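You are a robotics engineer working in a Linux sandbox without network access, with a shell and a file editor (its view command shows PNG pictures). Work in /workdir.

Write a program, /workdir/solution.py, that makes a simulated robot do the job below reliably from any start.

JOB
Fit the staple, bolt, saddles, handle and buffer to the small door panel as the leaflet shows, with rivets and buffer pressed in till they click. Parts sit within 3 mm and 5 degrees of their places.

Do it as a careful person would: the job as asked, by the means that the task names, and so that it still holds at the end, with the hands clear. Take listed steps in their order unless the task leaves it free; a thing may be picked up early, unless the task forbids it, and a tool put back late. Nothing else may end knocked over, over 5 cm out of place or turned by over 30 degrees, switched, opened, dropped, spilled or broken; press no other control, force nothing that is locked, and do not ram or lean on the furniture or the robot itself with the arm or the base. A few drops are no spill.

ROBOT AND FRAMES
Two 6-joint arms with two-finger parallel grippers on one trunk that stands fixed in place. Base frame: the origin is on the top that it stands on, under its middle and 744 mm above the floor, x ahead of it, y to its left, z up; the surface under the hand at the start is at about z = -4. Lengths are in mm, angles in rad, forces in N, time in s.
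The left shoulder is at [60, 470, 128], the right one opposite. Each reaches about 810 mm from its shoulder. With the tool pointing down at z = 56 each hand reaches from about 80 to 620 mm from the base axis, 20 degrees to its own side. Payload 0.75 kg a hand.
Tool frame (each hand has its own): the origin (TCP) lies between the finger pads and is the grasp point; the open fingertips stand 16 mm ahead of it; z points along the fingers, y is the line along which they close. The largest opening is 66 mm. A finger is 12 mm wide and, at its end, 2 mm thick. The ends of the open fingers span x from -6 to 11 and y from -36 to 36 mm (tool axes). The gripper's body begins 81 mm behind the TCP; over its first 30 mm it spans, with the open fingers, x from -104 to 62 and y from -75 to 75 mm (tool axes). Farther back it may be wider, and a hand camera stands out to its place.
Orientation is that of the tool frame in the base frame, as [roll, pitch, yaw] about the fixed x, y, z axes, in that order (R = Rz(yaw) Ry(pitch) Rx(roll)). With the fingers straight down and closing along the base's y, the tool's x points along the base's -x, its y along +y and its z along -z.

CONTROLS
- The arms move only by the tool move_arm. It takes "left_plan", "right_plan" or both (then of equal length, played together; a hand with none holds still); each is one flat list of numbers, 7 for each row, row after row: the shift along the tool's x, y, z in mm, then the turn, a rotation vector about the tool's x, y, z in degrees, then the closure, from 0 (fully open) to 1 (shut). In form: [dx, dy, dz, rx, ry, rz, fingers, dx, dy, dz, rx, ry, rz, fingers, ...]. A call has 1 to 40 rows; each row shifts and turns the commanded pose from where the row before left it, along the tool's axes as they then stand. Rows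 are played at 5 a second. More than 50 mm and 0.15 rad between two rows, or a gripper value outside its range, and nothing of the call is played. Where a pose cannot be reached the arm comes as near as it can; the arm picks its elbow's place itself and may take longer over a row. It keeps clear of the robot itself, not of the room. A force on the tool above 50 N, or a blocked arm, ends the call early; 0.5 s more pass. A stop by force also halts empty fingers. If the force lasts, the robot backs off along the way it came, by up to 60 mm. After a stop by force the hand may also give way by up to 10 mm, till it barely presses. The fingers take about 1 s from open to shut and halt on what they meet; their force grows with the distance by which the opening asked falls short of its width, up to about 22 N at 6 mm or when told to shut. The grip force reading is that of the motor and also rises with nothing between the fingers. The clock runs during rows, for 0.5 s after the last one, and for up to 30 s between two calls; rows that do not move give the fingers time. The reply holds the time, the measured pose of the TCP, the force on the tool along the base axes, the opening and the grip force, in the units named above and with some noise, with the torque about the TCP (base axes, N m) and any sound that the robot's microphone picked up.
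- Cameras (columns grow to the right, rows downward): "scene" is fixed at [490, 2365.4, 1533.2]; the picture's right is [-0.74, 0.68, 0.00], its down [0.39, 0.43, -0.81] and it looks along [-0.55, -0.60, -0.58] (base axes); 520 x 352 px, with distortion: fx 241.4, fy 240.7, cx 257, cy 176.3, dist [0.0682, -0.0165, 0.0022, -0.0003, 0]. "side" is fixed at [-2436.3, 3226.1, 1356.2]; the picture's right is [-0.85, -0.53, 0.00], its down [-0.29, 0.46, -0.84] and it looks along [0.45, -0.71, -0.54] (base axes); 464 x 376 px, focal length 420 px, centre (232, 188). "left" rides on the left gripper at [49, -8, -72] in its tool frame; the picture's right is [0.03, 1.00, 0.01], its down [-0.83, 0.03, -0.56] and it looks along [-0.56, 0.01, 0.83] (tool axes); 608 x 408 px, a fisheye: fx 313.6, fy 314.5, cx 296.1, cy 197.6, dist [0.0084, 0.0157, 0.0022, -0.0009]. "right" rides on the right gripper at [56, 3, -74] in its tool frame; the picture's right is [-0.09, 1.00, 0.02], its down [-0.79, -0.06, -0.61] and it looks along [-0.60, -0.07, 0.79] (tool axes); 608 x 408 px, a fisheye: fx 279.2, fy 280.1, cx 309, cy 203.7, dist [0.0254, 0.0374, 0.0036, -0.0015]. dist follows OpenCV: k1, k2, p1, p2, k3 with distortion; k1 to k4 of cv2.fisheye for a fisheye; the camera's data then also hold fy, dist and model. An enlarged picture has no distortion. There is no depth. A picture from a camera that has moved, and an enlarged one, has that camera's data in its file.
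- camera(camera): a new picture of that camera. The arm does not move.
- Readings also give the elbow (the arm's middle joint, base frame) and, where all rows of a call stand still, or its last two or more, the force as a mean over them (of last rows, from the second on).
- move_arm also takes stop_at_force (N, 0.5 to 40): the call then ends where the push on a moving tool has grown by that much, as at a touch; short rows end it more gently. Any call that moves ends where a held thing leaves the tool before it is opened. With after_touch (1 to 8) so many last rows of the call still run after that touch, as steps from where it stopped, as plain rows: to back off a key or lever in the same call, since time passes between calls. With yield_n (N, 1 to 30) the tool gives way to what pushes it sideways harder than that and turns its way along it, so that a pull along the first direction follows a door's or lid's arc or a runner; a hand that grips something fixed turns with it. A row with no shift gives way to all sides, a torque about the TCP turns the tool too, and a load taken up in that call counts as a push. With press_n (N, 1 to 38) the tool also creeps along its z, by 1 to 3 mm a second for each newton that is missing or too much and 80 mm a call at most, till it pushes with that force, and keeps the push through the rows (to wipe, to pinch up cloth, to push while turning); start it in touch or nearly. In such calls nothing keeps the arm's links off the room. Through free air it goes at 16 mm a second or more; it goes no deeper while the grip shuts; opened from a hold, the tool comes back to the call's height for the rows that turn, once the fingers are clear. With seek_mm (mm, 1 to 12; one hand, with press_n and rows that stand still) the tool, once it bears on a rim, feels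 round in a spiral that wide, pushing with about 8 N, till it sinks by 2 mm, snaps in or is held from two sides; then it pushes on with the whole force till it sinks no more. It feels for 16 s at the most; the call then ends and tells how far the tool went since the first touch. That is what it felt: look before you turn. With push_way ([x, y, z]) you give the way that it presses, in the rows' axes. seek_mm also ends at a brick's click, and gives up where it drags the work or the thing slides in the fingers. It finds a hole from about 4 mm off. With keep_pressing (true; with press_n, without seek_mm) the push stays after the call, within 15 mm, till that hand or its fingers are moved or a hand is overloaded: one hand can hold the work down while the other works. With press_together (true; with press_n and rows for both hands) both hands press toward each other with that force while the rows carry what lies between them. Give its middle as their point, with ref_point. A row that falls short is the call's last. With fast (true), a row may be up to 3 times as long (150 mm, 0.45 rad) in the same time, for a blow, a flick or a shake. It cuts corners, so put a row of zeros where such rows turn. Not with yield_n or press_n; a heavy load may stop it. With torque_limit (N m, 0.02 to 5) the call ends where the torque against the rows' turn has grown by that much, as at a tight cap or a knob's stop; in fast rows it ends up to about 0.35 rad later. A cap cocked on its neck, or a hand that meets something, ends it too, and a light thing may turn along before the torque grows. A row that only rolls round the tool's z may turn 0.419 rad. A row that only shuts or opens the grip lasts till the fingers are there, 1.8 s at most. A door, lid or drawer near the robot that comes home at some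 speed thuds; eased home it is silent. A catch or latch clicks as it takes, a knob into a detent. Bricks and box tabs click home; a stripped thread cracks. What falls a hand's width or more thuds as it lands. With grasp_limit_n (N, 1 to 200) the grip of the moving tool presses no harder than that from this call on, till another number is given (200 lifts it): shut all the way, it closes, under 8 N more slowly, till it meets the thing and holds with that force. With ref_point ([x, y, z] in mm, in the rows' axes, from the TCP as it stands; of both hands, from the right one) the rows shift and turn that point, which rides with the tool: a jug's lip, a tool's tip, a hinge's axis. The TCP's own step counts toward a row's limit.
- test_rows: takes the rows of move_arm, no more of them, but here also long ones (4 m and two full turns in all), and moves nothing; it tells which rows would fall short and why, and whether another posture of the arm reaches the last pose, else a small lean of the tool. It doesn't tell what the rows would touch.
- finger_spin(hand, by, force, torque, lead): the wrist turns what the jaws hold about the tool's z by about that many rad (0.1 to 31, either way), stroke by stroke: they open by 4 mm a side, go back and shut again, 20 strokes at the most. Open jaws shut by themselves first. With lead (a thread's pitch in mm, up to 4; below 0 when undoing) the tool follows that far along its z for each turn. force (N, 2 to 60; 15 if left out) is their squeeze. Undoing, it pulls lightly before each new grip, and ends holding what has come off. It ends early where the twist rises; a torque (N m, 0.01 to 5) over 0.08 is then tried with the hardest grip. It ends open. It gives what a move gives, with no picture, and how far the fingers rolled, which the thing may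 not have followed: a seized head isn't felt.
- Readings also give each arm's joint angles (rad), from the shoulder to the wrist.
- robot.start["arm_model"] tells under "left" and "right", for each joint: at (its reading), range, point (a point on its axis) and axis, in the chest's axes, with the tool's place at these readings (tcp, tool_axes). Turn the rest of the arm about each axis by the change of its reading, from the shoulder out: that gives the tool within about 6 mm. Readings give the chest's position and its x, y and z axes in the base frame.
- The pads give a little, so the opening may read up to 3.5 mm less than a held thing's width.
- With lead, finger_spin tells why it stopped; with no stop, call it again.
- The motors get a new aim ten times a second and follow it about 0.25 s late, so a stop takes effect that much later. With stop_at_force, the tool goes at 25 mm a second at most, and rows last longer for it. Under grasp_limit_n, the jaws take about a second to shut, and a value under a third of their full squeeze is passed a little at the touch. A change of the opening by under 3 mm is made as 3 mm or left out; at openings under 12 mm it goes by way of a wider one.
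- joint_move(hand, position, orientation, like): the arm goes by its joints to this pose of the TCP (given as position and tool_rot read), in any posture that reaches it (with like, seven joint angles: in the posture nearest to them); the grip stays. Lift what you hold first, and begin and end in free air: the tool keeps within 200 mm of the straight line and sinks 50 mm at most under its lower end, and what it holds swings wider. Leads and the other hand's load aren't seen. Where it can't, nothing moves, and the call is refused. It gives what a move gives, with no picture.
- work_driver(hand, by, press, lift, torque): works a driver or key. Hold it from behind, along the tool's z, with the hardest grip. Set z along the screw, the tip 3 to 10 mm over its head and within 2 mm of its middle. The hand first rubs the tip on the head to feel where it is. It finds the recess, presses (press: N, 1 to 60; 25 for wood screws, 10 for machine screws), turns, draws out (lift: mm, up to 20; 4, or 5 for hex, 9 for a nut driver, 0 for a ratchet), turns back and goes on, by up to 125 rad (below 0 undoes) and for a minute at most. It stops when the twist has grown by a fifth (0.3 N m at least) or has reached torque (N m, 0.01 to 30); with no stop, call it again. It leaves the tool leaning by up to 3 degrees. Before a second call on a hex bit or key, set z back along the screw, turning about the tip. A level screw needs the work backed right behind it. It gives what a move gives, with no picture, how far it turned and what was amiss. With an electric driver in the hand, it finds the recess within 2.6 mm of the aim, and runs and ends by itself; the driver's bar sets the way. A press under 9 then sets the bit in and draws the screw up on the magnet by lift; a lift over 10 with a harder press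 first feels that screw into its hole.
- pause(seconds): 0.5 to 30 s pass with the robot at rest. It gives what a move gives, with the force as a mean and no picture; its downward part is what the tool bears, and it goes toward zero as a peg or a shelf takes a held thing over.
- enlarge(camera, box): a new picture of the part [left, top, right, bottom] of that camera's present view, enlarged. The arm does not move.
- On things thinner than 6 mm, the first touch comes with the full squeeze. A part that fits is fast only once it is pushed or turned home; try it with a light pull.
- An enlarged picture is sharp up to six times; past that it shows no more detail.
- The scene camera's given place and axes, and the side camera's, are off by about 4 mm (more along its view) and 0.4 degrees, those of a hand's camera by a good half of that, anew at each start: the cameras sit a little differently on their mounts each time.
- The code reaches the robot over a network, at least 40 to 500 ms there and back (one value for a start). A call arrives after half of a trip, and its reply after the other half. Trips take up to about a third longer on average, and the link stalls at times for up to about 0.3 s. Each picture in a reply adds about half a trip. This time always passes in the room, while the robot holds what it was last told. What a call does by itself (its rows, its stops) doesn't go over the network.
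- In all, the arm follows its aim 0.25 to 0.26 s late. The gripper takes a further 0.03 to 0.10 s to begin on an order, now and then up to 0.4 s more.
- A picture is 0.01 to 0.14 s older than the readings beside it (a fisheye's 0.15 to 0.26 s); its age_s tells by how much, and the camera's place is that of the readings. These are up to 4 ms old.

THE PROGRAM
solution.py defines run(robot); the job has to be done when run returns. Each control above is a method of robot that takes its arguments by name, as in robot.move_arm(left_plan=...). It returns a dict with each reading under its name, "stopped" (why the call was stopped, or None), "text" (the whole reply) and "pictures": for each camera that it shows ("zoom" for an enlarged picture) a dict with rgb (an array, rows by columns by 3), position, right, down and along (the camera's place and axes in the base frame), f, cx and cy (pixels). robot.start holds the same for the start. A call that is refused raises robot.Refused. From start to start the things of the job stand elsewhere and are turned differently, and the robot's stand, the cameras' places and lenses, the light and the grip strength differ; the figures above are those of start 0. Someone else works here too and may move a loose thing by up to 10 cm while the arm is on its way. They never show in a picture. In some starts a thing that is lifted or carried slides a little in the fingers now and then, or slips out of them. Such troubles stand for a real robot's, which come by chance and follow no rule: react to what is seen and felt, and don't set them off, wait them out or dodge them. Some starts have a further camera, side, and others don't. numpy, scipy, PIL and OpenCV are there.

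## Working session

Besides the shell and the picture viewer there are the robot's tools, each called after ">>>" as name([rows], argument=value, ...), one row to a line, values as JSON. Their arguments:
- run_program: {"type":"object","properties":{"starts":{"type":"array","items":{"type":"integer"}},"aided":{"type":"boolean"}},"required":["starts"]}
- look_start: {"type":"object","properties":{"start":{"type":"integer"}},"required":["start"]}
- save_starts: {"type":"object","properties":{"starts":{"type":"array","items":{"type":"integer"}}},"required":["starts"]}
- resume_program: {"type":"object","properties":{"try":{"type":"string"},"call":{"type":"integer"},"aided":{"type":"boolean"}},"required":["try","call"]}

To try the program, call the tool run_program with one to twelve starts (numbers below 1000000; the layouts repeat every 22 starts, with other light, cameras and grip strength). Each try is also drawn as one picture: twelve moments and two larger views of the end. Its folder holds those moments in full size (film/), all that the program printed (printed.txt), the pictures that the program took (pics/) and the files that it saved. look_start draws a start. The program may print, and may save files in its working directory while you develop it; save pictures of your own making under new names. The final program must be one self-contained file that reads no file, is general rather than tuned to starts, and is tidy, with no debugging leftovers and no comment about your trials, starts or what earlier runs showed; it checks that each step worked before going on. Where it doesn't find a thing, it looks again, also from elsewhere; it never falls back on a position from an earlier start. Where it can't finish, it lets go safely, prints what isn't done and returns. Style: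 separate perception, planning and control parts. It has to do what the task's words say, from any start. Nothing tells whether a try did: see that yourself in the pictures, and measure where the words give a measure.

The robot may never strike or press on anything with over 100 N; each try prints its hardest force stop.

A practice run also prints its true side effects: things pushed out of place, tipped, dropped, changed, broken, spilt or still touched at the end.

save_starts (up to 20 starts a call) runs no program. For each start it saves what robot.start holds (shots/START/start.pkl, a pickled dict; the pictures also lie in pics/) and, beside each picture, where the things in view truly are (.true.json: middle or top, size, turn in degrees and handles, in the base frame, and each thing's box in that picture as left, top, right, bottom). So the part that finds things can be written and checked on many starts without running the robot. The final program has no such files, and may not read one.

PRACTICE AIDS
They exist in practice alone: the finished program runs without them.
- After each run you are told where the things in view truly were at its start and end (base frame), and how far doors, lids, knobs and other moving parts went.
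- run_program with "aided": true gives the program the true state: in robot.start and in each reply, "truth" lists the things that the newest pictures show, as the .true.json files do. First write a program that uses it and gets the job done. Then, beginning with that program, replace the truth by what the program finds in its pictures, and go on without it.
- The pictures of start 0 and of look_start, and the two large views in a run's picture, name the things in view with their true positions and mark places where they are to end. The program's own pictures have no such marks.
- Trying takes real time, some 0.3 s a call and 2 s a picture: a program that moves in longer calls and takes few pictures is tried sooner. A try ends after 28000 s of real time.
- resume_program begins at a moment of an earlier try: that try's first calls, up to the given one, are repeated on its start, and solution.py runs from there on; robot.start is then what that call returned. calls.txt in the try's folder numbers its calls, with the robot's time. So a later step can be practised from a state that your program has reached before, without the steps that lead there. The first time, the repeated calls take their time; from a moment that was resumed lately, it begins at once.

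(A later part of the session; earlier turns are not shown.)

```bash
cd /workdir && cat src/60_control.py
```

```text
# ======================================================================================
# Control
# ======================================================================================

class Arm:
    """Drives one soft arm. Its command leads each joint by the sag and the friction that hold it back."""
    FRICTION = np.array([2.5, 12, 7, 2.7, 4, 4.5]) * 1e-3   # rad
    GIVE = np.array([2, 1.9, 1.7, 9, 6, 9]) * 1e-3          # rad per N m
    SPAN = 66.0

    def __init__(self, robot, side, calibration):
        self.robot, self.side, self.calibration = robot, side, calibration
        self.kinematics = calibration.arms[side]
        self.lens = robot.start["pictures"][side]
        self.lag = np.array([-self.FRICTION, self.FRICTION])
        self.closure, self.clicks = 0.0, 0
        self._note(robot.start)
        self.command, self.command_known = self.kinematics.forward(self.q), False

    def _note(self, reply):
        self.reply = reply
        self.q = self.kinematics.inverse(stated_tool(reply, self.side))
        self.width = reply[self.side + "_width"]
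        self.force = norm(reply.get(self.side + "_mean force", reply[self.side + "_contact_force"]))
        self.clicks += any(word in str(reply.get("heard")) for word in ("snap", "click"))
        if reply.get('heard') or reply.get('stopped'): say('!!', reply.get('heard'), reply.get('stopped'))  #DEV

    @property
    def tool(self):
        return self.calibration.tool(self.side, self.q)

    @property
    def lead(self):
        """How far the command is ahead of each joint, apart from the sag."""
        return self.kinematics.inverse(self.command) - self._aim(self.q, 0)

    def _aim(self, q, lead):
        return q - self.GIVE * self.kinematics.gravity(q) + lead

    def _play(self, aims, step=35.0, rest=1, **options):
        """Takes the command through these joint angles, at so many mm a row."""
        joints = [self.kinematics.inverse(self.command)]
        for aim in aims:
            fine = self.kinematics.forward(np.linspace(joints[-1], aim, 21))
            moves = 20 * to_twist(invert(fine[:-1]) @ fine[1:])
            count = max(norm(moves[:, :3]).max() / step, norm(moves[:, 3:]).max() / 0.14,
                        abs(aim - joints[-1]).max() / 0.2)
            joints += list(np.linspace(joints[-1], aim, int(count) + 2)[1:])
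        rows = []
        for frame in self.kinematics.forward(np.array(joints))[1:]:
            twist = to_twist(invert(self.command) @ frame)
            shift, spin = np.round(twist[:3], 1), np.round(twist[3:] / DEG, 2)
            self.command = self.command @ from_twist(np.append(shift, spin * DEG))
            rows.append([*shift, *spin, self.closure])
        rows += [[0.0] * 6 + [self.closure]] * rest
        for first in range(0, len(rows), 40):
            plan = {self.side + "_plan": np.ravel(rows[first:first + 40]).tolist()}
            self._note(self.robot.move_arm(**plan, **options))
            if self.reply["stopped"] or "out of reach" in self.reply["text"]:
                self.command = self.kinematics.forward(self._aim(self.q, 0))
                raise Setback(f"the {self.side} arm {self.reply['stopped'] or 'fell short'}")

    def reset(self, q):
        """Goes to a posture in free air from any posture, which also renews the command."""
        command = self.kinematics.forward(self._aim(q, 0))
        self._note(self.robot.joint_move(
            hand=self.side, position=command[:3, 3].tolist(), like=np.insert(q, 2, 0).tolist(),
            orientation=Rotation.from_matrix(command[:3, :3]).as_euler("xyz").tolist()))
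        self.command, self.command_known = command, True

    def follow(self, path, step=35.0, rest=2, free=True):
        """Goes through joint waypoints. In free air it learns how far each joint lags."""
        lead, aims, last, moved = self.lead, [], self.q, np.zeros(6)
        for q in path:
            moved = np.where(abs(q - last) > 3e-4, np.sign(q - last), moved)
            last = np.where(abs(q - last) > 3e-4, q, last)
            lead = np.where(moved, self.lag[(moved > 0).astype(int), range(6)], lead)
            aims.append(self._aim(q, lead))
        self._play(aims, step, rest)
        if free:
            surprise = np.clip(self.lead - lead, -0.012, 0.012)
            self.lag[(moved > 0).astype(int), range(6)] += 0.35 * surprise * abs(moved)

    def glide(self, tool, step=6.0, rest=2, free=True):
        """Goes straight to a tool pose, at so many mm a row."""
        here = self.tool
        twist = to_twist(invert(here) @ tool)
        shares = np.linspace(0, 1, int(norm(twist[:3]) / step) + 2)[1:]
        path = self.calibration.joints(self.side, np.array([here @ from_twist(share * twist) for share in shares]))
        if abs(np.diff(np.vstack([self.q, path]), axis=0)).max() > 1 or self.kinematics.slack(path[-1]) < -0.07:
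            raise Setback(f"the {self.side} arm is at the end of its reach")
        self.follow(path, rest=rest, free=free)

    def settle(self, tool, point=FINGERTIP, tolerance=0.6):
        """Goes to a tool pose and corrects till a point on the tool is in place, above all sideways."""
        for _ in range(8):
            miss = (apply(self.tool, point) - apply(tool, point)) * [1, 1, 0.3]
            if norm(miss) < tolerance and norm(to_twist(invert(tool) @ self.tool)[3:]) < 0.012:
                break
            self.glide(tool)
        say('   settle', _, apply(self.tool, point) - apply(tool, point))  #DEV

    def press(self, tool):
        """Pushes straight down with the fingertips at a pose, ever harder till it clicks, and eases off."""
        q, clicks = self.calibration.joints(self.side, tool), self.clicks
        torque = -self.kinematics.jacobian(q, apply(tool, FINGERTIP))[2] / 1000
        lead = np.clip(torque / 0.03, -1, 1) * self.FRICTION
        self.glide(tool, 2.0, free=False)
        for push in range(5, 100, 5):
            strayed = apply(self.tool, FINGERTIP) - apply(tool, FINGERTIP)
            if self.clicks > clicks or self.force > 43 or norm(strayed[:2]) > 4.5 or strayed[2] < -4:
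                break
            self._play([self._aim(q, lead + push * self.GIVE * torque)], 2.0, rest=3)
        say(' press', push - 5, round(self.force, 1), strayed, self.clicks - clicks)  #DEV
        self._play([self._aim(q, 0)], 8.0, rest=0)

    def ease(self, force):
        """Takes the command back toward where the arm is, till it pushes no harder than this."""
        for _ in range(3):
            if self.force > force:
                self._play([self._aim(self.q, 0.5 * self.lead)], rest=2)

    def rise(self, height):
        """Lifts the hand straight up or, at the end of its reach, by the shoulder alone."""
        tool = shifted(self.tool, height * UP)
        q = self.calibration.joints(self.side, tool)
        if self.kinematics.slack(q) > -0.07 and abs(q - self.q).max() < 1:
            self.glide(tool, 8.0, rest=0, free=False)
        else:
            self.follow([self.q - [0, height / 500, 0, 0, 0, 0]], 8.0, rest=0, free=False)

    def spread(self, width):
        self.closure = float(np.clip(round(1 - width / self.SPAN, 3), 0, 1))
        self._play([], rest=2)

    def photo(self, target=None, radius=1000.0):
        """An enlarged picture of a ball round a point, or the widest one of what lies ahead."""
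        camera = self.tool @ self.calibration.mount(self.side)
        x, y, z = apply(invert(camera), apply(self.tool, [-45, 0, 230]) if target is None else target)
        lens, off = self.lens, np.arctan2(np.hypot(x, y), z)
        bent = off * (1 + sum(k * off ** (2 * n + 2) for n, k in enumerate(lens["dist"])))
        centre = np.array([lens["cx"], lens["cy"]]) + lens["f"] * bent * unit([x, y])
        size = np.array(lens["rgb"].shape[1::-1])
        half = np.clip(lens["f"] * np.arctan(radius / norm([x, y, z])), 40, 165)
        centre = np.clip(centre, half, size - half)
        box = [int(edge) for edge in (*(centre - half), *(centre + half))]
        picture = self.robot.enlarge(camera=self.side, box=box)["pictures"]["zoom"]
        self.q = self.kinematics.inverse(stated_camera(picture) @ invert(self.calibration.mounts[self.side]))
        return Photo(picture, self.side, self.q, self.width, self.calibration)
```

```bash
cd /workdir && sed -n 1,250p src/70_job.py
```

```text
# ======================================================================================
# The job
# ======================================================================================

@dataclass
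class Load:
    """The part in the working hand: the carry that it was taken for, and its pose in the tool's frame."""
    move: Move
    held: np.ndarray
    setbacks: int = 0


class Job:
    PATIENCE = 20   # tries for one seat
    # Distance, yaw, pitch and roll of the right hand's calibration views; the left hand's are mirrored.
    CALIBRATION_VIEWS = ((260, -40, -5, -15), (230, 10, 20, 15), (300, 50, 35, 0), (200, 100, 40, 0),
                         (220, 90, -15, 0), (260, 130, 10, -25), (240, 175, -10, 10))
    # Whether detours are allowed, the leeway on clearances (mm), a cost that is good enough and one that is bearable.
    PLANNING_PASSES = ((False, 0, 4, 11), (True, 0, 14, np.inf), (True, 1.5, 14, np.inf), (True, 3, 14, np.inf))

    def __init__(self, robot):
        self.robot, self.calibration = robot, Calibration(robot.start)
        self.arms = {side: Arm(robot, side, self.calibration) for side in SIDES}
        self.bench, self.surveyed = None, False
        self.busy = None        # the side that is not parked
        self.load = None
        self.hint = None        # where a missing part was last
        self.failed = []        # pairs of side and grip that led to a setback
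        self.clicked = set()

    def planner(self, without=None):
        return Planner(self.calibration, self.bench, without)

    def travel(self, side, q, load=None, opening=None):
        """Takes one arm to a posture, after parking the other."""
        if self.busy not in (None, side):
            self.park()
        arm, self.busy = self.arms[side], side
        if not arm.command_known:
            with contextlib.suppress(self.robot.Refused):
                arm.reset(arm.q)
        path = self.planner().route(side, arm.q, q, max(arm.width, opening or 0), load)
        if opening is not None:
            arm.closure = round(1 - opening / arm.SPAN, 3)
        arm.follow(path, rest=4)
        return arm

    def park(self):
        if self.busy:
            self.travel(self.busy, self.planner().parked(self.busy), opening=Arm.SPAN)
            self.busy = None

    def calibrate(self):
        for side, arm in self.arms.items():
            arm.reset(self.planner().parked(side))
        for side in SIDES[::-1]:
            self.find_panel(side)
            sign = self.arms[side].kinematics.sign
            for distance, yaw, pitch, roll in self.CALIBRATION_VIEWS:
                middle = apply(self.calibration.panel, PANEL_MIDDLE)
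                q = self.planner().viewpoint(side, middle, distance, sign * yaw, pitch, sign * roll)
                if q is not None:
                    self.calibration.learn(self.travel(side, q).photo(middle, 150))
        self.bench = Bench(self.calibration)

    def find_panel(self, side):
        for yaw, y in itertools.product((0, 60, -60), (0, -110, 110)):
            known = self.calibration.placing is not None
            target = apply(self.calibration.panel, PANEL_MIDDLE) + [0, y / 3, 0] if known else np.array([290, y, 25])
            q = self.planner().viewpoint(side, target, 330, yaw, -10, 0)
            if q is not None and self.calibration.learn(self.travel(side, q).photo()):
                return
        raise Setback("the panel was not found")

    def study(self, arm, photo, lookout, thorough):
        """Enlarges whatever in an overview may be a missing part. Gives those that remain in doubt."""
        bench, doubtful = self.bench, []
        for suspect in bench.suspects(photo, thorough):
            if not self.candidates(suspect):
                continue
            if suspect.shown < 0.75:
                lookout.attend(suspect.middle, 25, 10 * suspect.support)
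                continue
            close = arm.photo(suspect.middle, suspect.kind.radius + 20)
            seen = bench.identify(close, self.candidates(suspect), bench.ground(suspect.middle), 0.05, thorough)
            say(' suspect', suspect.kind.name, suspect.middle, round(suspect.support, 2), seen and (seen.kind.name, round(seen.support, 2), round(seen.shown, 2), bench.lies_plainly(seen)))  #DEV
            shot(close, [seen], 'study')  #DEV
            if seen and seen.shown > 0.7 and bench.lies_plainly(seen):
                bench.loose.append(bench.grounded(seen, close.eye))
            elif seen or (thorough and suspect.kind.colour != "brass"):
                doubtful.append(seen or suspect)
        return doubtful

    def candidates(self, suspect):
        """The missing kinds that a suspect may be; none if it is known already."""
        if any(norm(part.middle - suspect.middle) < 7 for part in self.bench.loose):
            return []
        return list(filter(suspect.kind.resembles, self.bench.missing()))

    def examine(self, suspect):
        """Looks at a suspect closely from two sides and notes the part, if it is one."""
        bench, kinds, radius = self.bench, self.candidates(suspect), suspect.kind.radius
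        side, views = self.planner().two_views(suspect.middle, 165 + radius) if kinds else (None, [])
        photos = [self.travel(side, q, opening=Arm.SPAN).photo(suspect.middle, radius + 30) for q in views]
        sightings = [find_anyhow(photos, kind, suspect.middle) for kind in kinds if photos]
        seen = max(filter(None, sightings), key=lambda seen: seen.support, default=None)
        if seen: say(' examined', seen.kind.name, seen.middle, 'tilt', round(angle_between(seen.pose[:3, 2], UP) / DEG), 'gap', round(apply(seen.pose, seen.kind.points)[:, 2].min() - bench.ground(seen.middle)[2], 1), round(seen.support, 2), round(certainty(photos[0], seen, bench.wood[side]), 2))  #DEV
        for k, photo in enumerate(photos): shot(photo, [seen], 'exam%d' % k)  #DEV
        if seen and bench.is_real(seen, photos[0]):
            bench.loose.append(bench.grounded(seen, photos[0].eye))

    def search(self, thorough, hint=None):
        """Takes overviews, first round a hint, till all parts are known."""
        bench, lookout, doubtful, examined = self.bench, Lookout(self.planner()), [], []
        if hint is None:
            lookout.interest[bench.on_panel(lookout.cells)] *= 0.1
        else:
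            lookout.attend(hint, 45, 5000)
            lookout.attend(hint, 130, 5000)
        for count in range(24):
            side = self.busy or SIDES[0]
            arm = self.travel(*lookout.next_view(side, self.arms[side].q), opening=Arm.SPAN)
            photo = arm.photo()
            say('overview', count, arm.side, [kind.name for kind in bench.missing()])  #DEV
            lookout.note(photo)
            if not thorough:
                bench.overviews.append(photo)
                bench.find_leaflet()
                bench.find_furniture(photo)
            doubtful += self.study(arm, photo, lookout, thorough)
            photo.edge_maps.clear()
            if thorough or all(bench.furniture.values()) or count > 10:
                for suspect in sorted(doubtful, key=lambda suspect: -suspect.support):
                    if sum(norm(suspect.middle - point) < 15 for point in examined) < 1 + count // 12:
                        examined.append(suspect.middle)
                        self.examine(suspect)
            if not bench.missing() and (thorough or all(bench.furniture.values())):
                return

    def choose(self, seat):
        """The next carry for a seat: of what lies in its way, else of the part that is easiest to bring there.

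        Its cost is infinite if no part can be gripped.
        """
        parts = self.bench.in_the_way(seat)[:1] or [part for part in self.bench.loose if part.kind.name == seat.name]
        if not parts:
            raise Setback(f"no {seat.name} is in sight")
        moves = []
        for detour, leeway, enough, bearable in self.PLANNING_PASSES:
            for part in parts:
                if part.kind.name == seat.name:
                    moves.append(self.planner(part).next_move(part, seat, self.failed, detour, leeway))
                else:
                    moves.append(self.planner(part).clearing(part, self.failed, leeway))
                if moves[-1].cost < enough:
                    break
            best = min(moves, key=lambda move: move.cost)
            if best.cost < bearable:
                break
        say('move', seat.name, SEATS.index(seat), best.side, best.final, round(best.cost, 1), best.part.middle, 'grip', best.part.kind.grips.index(best.grip), 'to', best.target[:3, 3], 'leeway', leeway)  #DEV
        return best

    def lose(self, part):
        """Forgets where a loose part lies, so that it is looked for again."""
        if part in self.bench.loose:
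            self.bench.loose.remove(part)
        self.hint = part.middle

    def hover(self, side, tool, opening, part):
        """Brings the hand over a part and looks at it again. Gives how far it lies from where it seemed to."""
        kind, over = part.kind, self.calibration.joints(side, shifted(tool, HOVER * UP))
        photo = self.travel(side, over, opening=opening).photo(part.middle, kind.radius + 20)
        seen = self.bench.find_again(photo, part)
        shot(photo, [seen], 'pick')  #DEV
        if not seen:
            self.lose(part)
            raise Setback(f"the {kind.name} is no longer where it was")
        say(' pick moved', seen.middle - part.middle, round(kind.distance(seen.pose, part.pose), 1), round(seen.support, 2), round(seen.shown, 2), round(part.support, 2))  #DEV
        before, part.pose = part.pose, kind.rolled_level(kind.aligned(seen.pose, part.pose))
        return kind.distance(part.pose, before)

    def approach(self, move):
        """Brings the hand over a part. Tells whether the planned grip still suits it."""
        part, grip = move.part, move.grip
        off = self.hover(move.side, part.pose @ grip.tool, grip.opening, part)
        cost = self.planner(part).costs(move.side, (part.pose @ grip.tool)[None], grip.fingers, move.leeway + 1.5)[0]
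        return off < (8 if np.isfinite(cost) else 1)

    def rake(self, part):
        """Drags a part that cannot be gripped into the open, and looks for it there."""
        self.lose(part)
        side, tool, stroke = self.planner().raking(part)
        before = part.pose
        if self.hover(side, tool, 0, part) < 6:
            arm, tool = self.arms[side], part.pose @ invert(before) @ tool
            arm.glide(shifted(tool, 18 * UP))
            arm.settle(shifted(tool, 8 * UP))
            arm.glide(shifted(tool, -0.5 * UP), 2.0, free=False)
            say(' rake from', apply(arm.tool, FINGERTIP) - apply(tool, FINGERTIP), stroke, arm.force)  #DEV
            arm.glide(shifted(tool, stroke - UP), 2.5, free=False)
            say(' rake to', apply(arm.tool, FINGERTIP) - apply(tool, FINGERTIP), arm.force)  #DEV
            arm.rise(HOVER)
        self.search(True, self.hint)

    def pick(self, move):
        """Takes up the part that the hand is over."""
        arm, part, grip, kind = self.arms[move.side], move.part, move.grip, move.part.kind
        tool = part.pose @ grip.tool
        self.lose(part)
        arm.glide(shifted(tool, 26 * UP))
        arm.settle(shifted(tool, 15 * UP), tolerance=0.9)
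        arm.glide(shifted(tool, -2 * UP * kind.is_pin), 3.0, free=False)
        say(' at grip', apply(arm.tool, FINGERTIP) - apply(tool, FINGERTIP), arm.reply.get(arm.side + '_mean force'))  #DEV
        arm.ease(13)
        self.load = Load(move, invert(arm.tool) @ part.pose)
        self.load.held[1, 3] -= apply(self.load.held @ grip.tool, FINGERTIP)[1]
        arm.spread(0)
        say(' shut', arm.width, round(grip.width, 1), apply(arm.tool, FINGERTIP) - apply(tool, FINGERTIP), round(arm.force))  #DEV
        if not grip.fits(arm.width):
            self.load = None
            arm.spread(grip.opening)
            raise Setback(f"the grip on the {kind.name} failed")
        arm.rise(HOVER)

    def watch(self, arm, point, kind, frame):
        """Photos by both hands of a part near a point of the panel, each set right by the landmarks there."""
        middle = (point + frame[:3, 3]) / 2
        radius = max(kind.radius + 15, 55)
        photos = [arm.photo(middle, radius),
                  self.arms[other(arm.side)].photo(middle, radius).without(sum(hand_pieces(arm.width), []), arm.tool, 1.5)]
        for photo in photos:
            drift = self.bench.drift(photo.without(kind.pieces, frame, 2.5), point)
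            say('  drift', photo.side, drift, round(MARKS[-1].support, 2), round(MARKS[-1].shown, 2))  #DEV
            photo.correct(-drift)
        return photos

    def gauge(self, arm, move):
        """Measures the part in the hand. Gives the tool pose that puts it on its target."""
        kind, load = move.part.kind, self.load
        if move.final and not move.grip.fits(arm.width):
            raise Setback(f"the {kind.name} has slipped in the hand")
        if move.final:
            photos = self.watch(arm, move.target[:3, 3], kind, arm.tool @ load.held)
        else:
            photos = [arm.photo(apply(arm.tool @ load.held, kind.middle), kind.radius + 20)]
        seen = find_held(photos, kind, load.held)
        say(' held', tw(invert(photos[0].tool @ load.held) @ seen.pose), round(seen.support, 2), arm.width)  #DEV
        for k, photo in enumerate(photos): shot(photo, [seen] + MARKS[-1:] * int(move.final), 'held%d' % k)  #DEV
        if seen.support > 0.25:
            load.held = invert(photos[0].tool) @ seen.pose
```

```bash
cd /workdir && sed -n 251,500p src/70_job.py
```

```text
        drift = arm.tool[:3, 3] - photos[0].tool[:3, 3]
        tool = kind.aligned(move.target, seen.pose) @ invert(load.held)
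        if not move.final:
            tool = shifted(tool, max(self.bench.level - apply(tool, move.grip.fingers)[:, 2].min(), 0) * UP)
        if not np.isfinite(self.planner().costs(arm.side, tool[None], move.grip.fingers, 3)[0]):
            raise Setback(f"the {kind.name} cannot be set down as it sits in the hand")
        return shifted(tool, drift)

    def lower(self, arm, kind, tool, lenient):
        """Lowers a part into its seat; tells whether it went in."""
        entry, nose = kind.entry - kind.proud, apply(self.load.held, -kind.entry * kind.is_pin * UP)
        arm.glide(shifted(tool, (entry + 9) * UP))
        arm.settle(shifted(tool, (entry + 3.5) * UP), nose)
        stages = (((entry - 7, entry - 3.5), (-1, entry - 3.5)) if kind.is_pin
                  else ((4, np.clip(entry - 1, 6.5, 10)), (-2, 1.4 + lenient)))
        for height, at_most in stages:
            arm.glide(shifted(tool, height * UP), 2.0, free=False)
            say(' down', apply(arm.tool, nose) - apply(tool, nose), round(height, 1), round(entry, 1), arm.reply.get(arm.side + '_mean force'))  #DEV
            if (apply(arm.tool, nose) - apply(tool, nose))[2] > at_most:
                shot(arm.photo(apply(arm.tool, nose), 40), [], 'stuck0'); shot(self.arms[other(arm.side)].photo(apply(arm.tool, nose), 40), [], 'stuck1')  #DEV
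                return False
            if height > 0 and not kind.is_pin:
                arm.settle(shifted(tool, height * UP), nose, 0.8)
        return True

    def place(self, move):
        """Carries the load to its target and lets go once it has gone all the way down."""
        kind, held = move.part.kind, self.load.held
        planned = move.target @ (move.grip.tool if move is self.load.move else invert(held))
        over = self.calibration.joints(move.side, shifted(planned, HOVER * UP))
        arm = self.travel(move.side, over, apply(held, kind.probes))
        for attempt in range(6):
            tool = self.gauge(arm, move)
            if not move.final:
                arm.glide(shifted(tool, 8 * UP))
                arm.glide(shifted(tool, -1.5 * UP), 2.0, free=False)
                break
            if norm(to_twist(invert(arm.tool) @ tool)[3:]) > 7 * DEG:
                arm.glide(shifted(tool, HOVER * UP), rest=4)
            elif self.lower(arm, kind, tool, attempt >= 2):
                break
            else:
                arm.glide(shifted(tool, (kind.entry + 16) * UP), rest=4, free=False)
        else:
            raise Setback(f"the {kind.name} does not go into its seat")
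        arm.ease(13)
        self.load, self.hint = None, move.target[:3, 3]
        arm.spread(move.grip.width + 6 if kind.is_pin and move.final else move.grip.opening)
        arm.glide(shifted(tool, HOVER * UP), rest=4, free=False)

    def review(self, seat, arm=None):
        """Checks that a part is in its seat: from where a hand is and then, if need be, from above and aside."""
        bench, kind, frame = self.bench, self.bench.kinds[seat.name], self.bench.seat_pose(seat)
        bench.fitted.setdefault(seat, Sighting(kind, frame, 0, 0))
        self.hint, best = frame[:3, 3], None
        side, views = self.planner().two_views(apply(frame, kind.seated.middle), 200)
        for arm in itertools.chain([arm] if arm else [], (self.travel(side, q, opening=Arm.SPAN) for q in views)):
            seen = bench.find_seated(self.watch(arm, frame[:3, 3], kind.seated, frame), seat)
            best = max(filter(None, (best, seen)), key=lambda seen: seen.support, default=None)
            if best and bench.sits_well(best, seat):
                bench.fitted[seat] = best
                return
        bench.vacate(seat, best)

    def check_seats(self, seats):
        """Looks again at those of the parts that nothing holds in their seats yet, the topmost first."""
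        fitted = self.bench.fitted
        for seat in reversed(seats):
            fast = any(later in self.clicked or not fitted[later].kind.is_pin for later in self.bench.upon(seat))
            if seat in fitted and seat not in self.clicked and not fast:
                self.review(seat)

    def carry(self, seat):
        """Brings a part to its seat, or one stage nearer to it."""
        for _ in range(4):
            move = self.choose(seat)
            if not np.isfinite(move.cost):
                return self.rake(move.part)
            self.failed.append((move.side, move.grip))
            if self.approach(move):
                break
            self.failed.pop()
        else:
            raise Setback(f"the {seat.name} does not lie as it seemed to")
        arm, kind = self.arms[move.side], move.part.kind
        self.pick(move)
        clicks = arm.clicks
        self.place(move)
        if move.final:
            self.confirm(seat, arm, kind.is_pin and arm.clicks > clicks)
        elif self.bench.lies_plainly(Sighting(kind, move.target, 1, 1)):
            move.part.pose = kind.rolled_level(move.target)
            self.bench.loose.append(move.part)
        else:
            return self.search(True, self.hint)
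        self.failed.pop()

    def confirm(self, seat, arm, clicked):
        """Checks that a part that was just let go is in its seat, and that it has dislodged none before it."""
        bench, kind = self.bench, self.bench.kinds[seat.name]
        if clicked:
            bench.fitted[seat] = Sighting(kind, bench.seat_pose(seat), 1, 1)
            self.clicked.add(seat)
        else:
            self.review(seat, arm)
        plates = [done for done in SEATS[:SEATS.index(seat)] if not bench.kinds[done.name].is_pin]
        self.check_seats(plates)
        for needed in plates + [seat]:
            if needed not in bench.fitted:
                self.hint = bench.seat_pose(needed)[:3, 3]
                raise Setback(f"the {needed.name} is not in its seat")

    def press(self, seat):
        """Presses a pin till it clicks."""
        part = self.bench.fitted[seat]
        top = apply(self.bench.seat_pose(seat), part.kind.points[:, 2].max() * UP)
        side, tool = self.planner(part).pressing(top, self.busy)
        arm = self.travel(side, self.calibration.joints(side, shifted(tool, HOVER * UP)), opening=0)
        clicks, self.hint = arm.clicks, top
        tool = shifted(tool, self.bench.drift(arm.photo(top, 60), top))
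        arm.glide(shifted(tool, 14 * UP))
        arm.settle(shifted(tool, 7 * UP), tolerance=1.0)
        try:
            arm.press(tool)
        finally:
            if arm.clicks > clicks:
                self.clicked.add(seat)
        arm.rise(HOVER)
        if seat not in self.clicked:
            raise Setback(f"the {seat.name} did not click")
        if not any(seat in self.bench.fitted for seat in self.open_seats()):
            self.check_seats(SEATS)

    def unload(self):
        """Lifts the working hand clear and lays down what it still holds, on a free spot if it can."""
        arm, load, relief = self.arms[self.busy or SIDES[0]], self.load, self.planner().relief
        if load:
            self.hint = apply(arm.tool, FINGERTIP)
            load.setbacks += 1
            if load.setbacks > 2:
                self.load = None
                with contextlib.suppress(Setback):
                    arm.rise(min(-relief.clearance(apply(arm.tool @ load.held, load.move.part.kind.probes), 1), 0))
                arm.spread(load.move.grip.opening)
            else:
                arm.spread(0)
                self.load = load if arm.width > 1 else None
        height = relief.clearance(apply(arm.tool, FINGERTIP[None]), 10)
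        if height < HOVER - 10:
            arm.rise(HOVER - max(height, 0))
        if self.load:
            move = self.planner().laying(load.move.part, load.move.side, load.move.grip, load.held)
            if not np.isfinite(move.cost):
                raise Setback(f"there is no room to lay the {move.part.kind.name} down")
            self.place(move)

    def recover(self):
        """Takes stock after a setback: checks the parts that are not fast yet and looks for the missing ones."""
        self.unload()
        bench, hint, seat = self.bench, self.hint, self.open_seats()[0]
        if hint is not None and bench.on_panel(hint, -40):
            if seat not in bench.fitted and bench.kinds[seat.name] in bench.missing():
                self.review(seat)
            self.check_seats(SEATS)
        if bench.missing():
            self.search(True, hint)

    def open_seats(self):
        """The seats that still need work, in order. The pins of a step are all set before they are pressed."""
        fitted = self.bench.fitted if self.bench else {}
        return [seat for step in STEPS for seat in sorted(step, key=lambda seat: seat in fitted)
                if seat not in fitted or (fitted[seat].kind.is_pin and seat not in self.clicked)]

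    def advance(self, seat):
        if not self.bench:
            self.calibrate()
        elif not self.surveyed:
            self.bench.find_leaflet()
            self.search(False)
            if self.bench.missing():
                self.search(True)
            self.surveyed = True
        elif seat in self.bench.fitted:
            self.press(seat)
        else:
            self.carry(seat)

    def note(self, setback):
        """Reports a setback. A call that was cut short leaves the commands of both arms unknown."""
        print(f"Setback: {setback}")
        for arm in self.arms.values():
            arm.command_known = False

    def assemble(self):
        tries, upset = dict.fromkeys(SEATS, 0), False
        while self.open_seats() and max(tries.values()) < self.PATIENCE:
            tries[self.open_seats()[0]] += 1
            try:
                if upset and self.surveyed:
                    self.recover()
                    checkpoint(self, 'recovered')  #DEV
                upset = False
                self.advance(self.open_seats()[0])
                checkpoint(self)  #DEV
            except (Setback, self.robot.Refused) as setback:
                self.note(setback)
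                say('SETBACK', setback); checkpoint(self, 'upset'); watchdog()  #DEV
                upset = True

    def withdraw(self):
        """Lays down what is held and takes the hands away."""
        for _ in range(3):
            try:
                if self.bench:
                    self.unload()
                return self.park()
            except (Setback, self.robot.Refused) as setback:
                self.note(setback)

    def report(self):
        for seat in self.open_seats():
            state = "has not clicked" if self.bench and seat in self.bench.fitted else "is not fitted"
            print(f"Not done: part {SEATS.index(seat) + 1} of {len(SEATS)}, a {seat.name}, {state}.")
        if not self.open_seats():
            print("All parts are fitted, and the rivets and the buffer have clicked.")


def run(robot):
    job = Job(robot)
    try:
        job.assemble()
    finally:
        job.withdraw()
        job.report()
```

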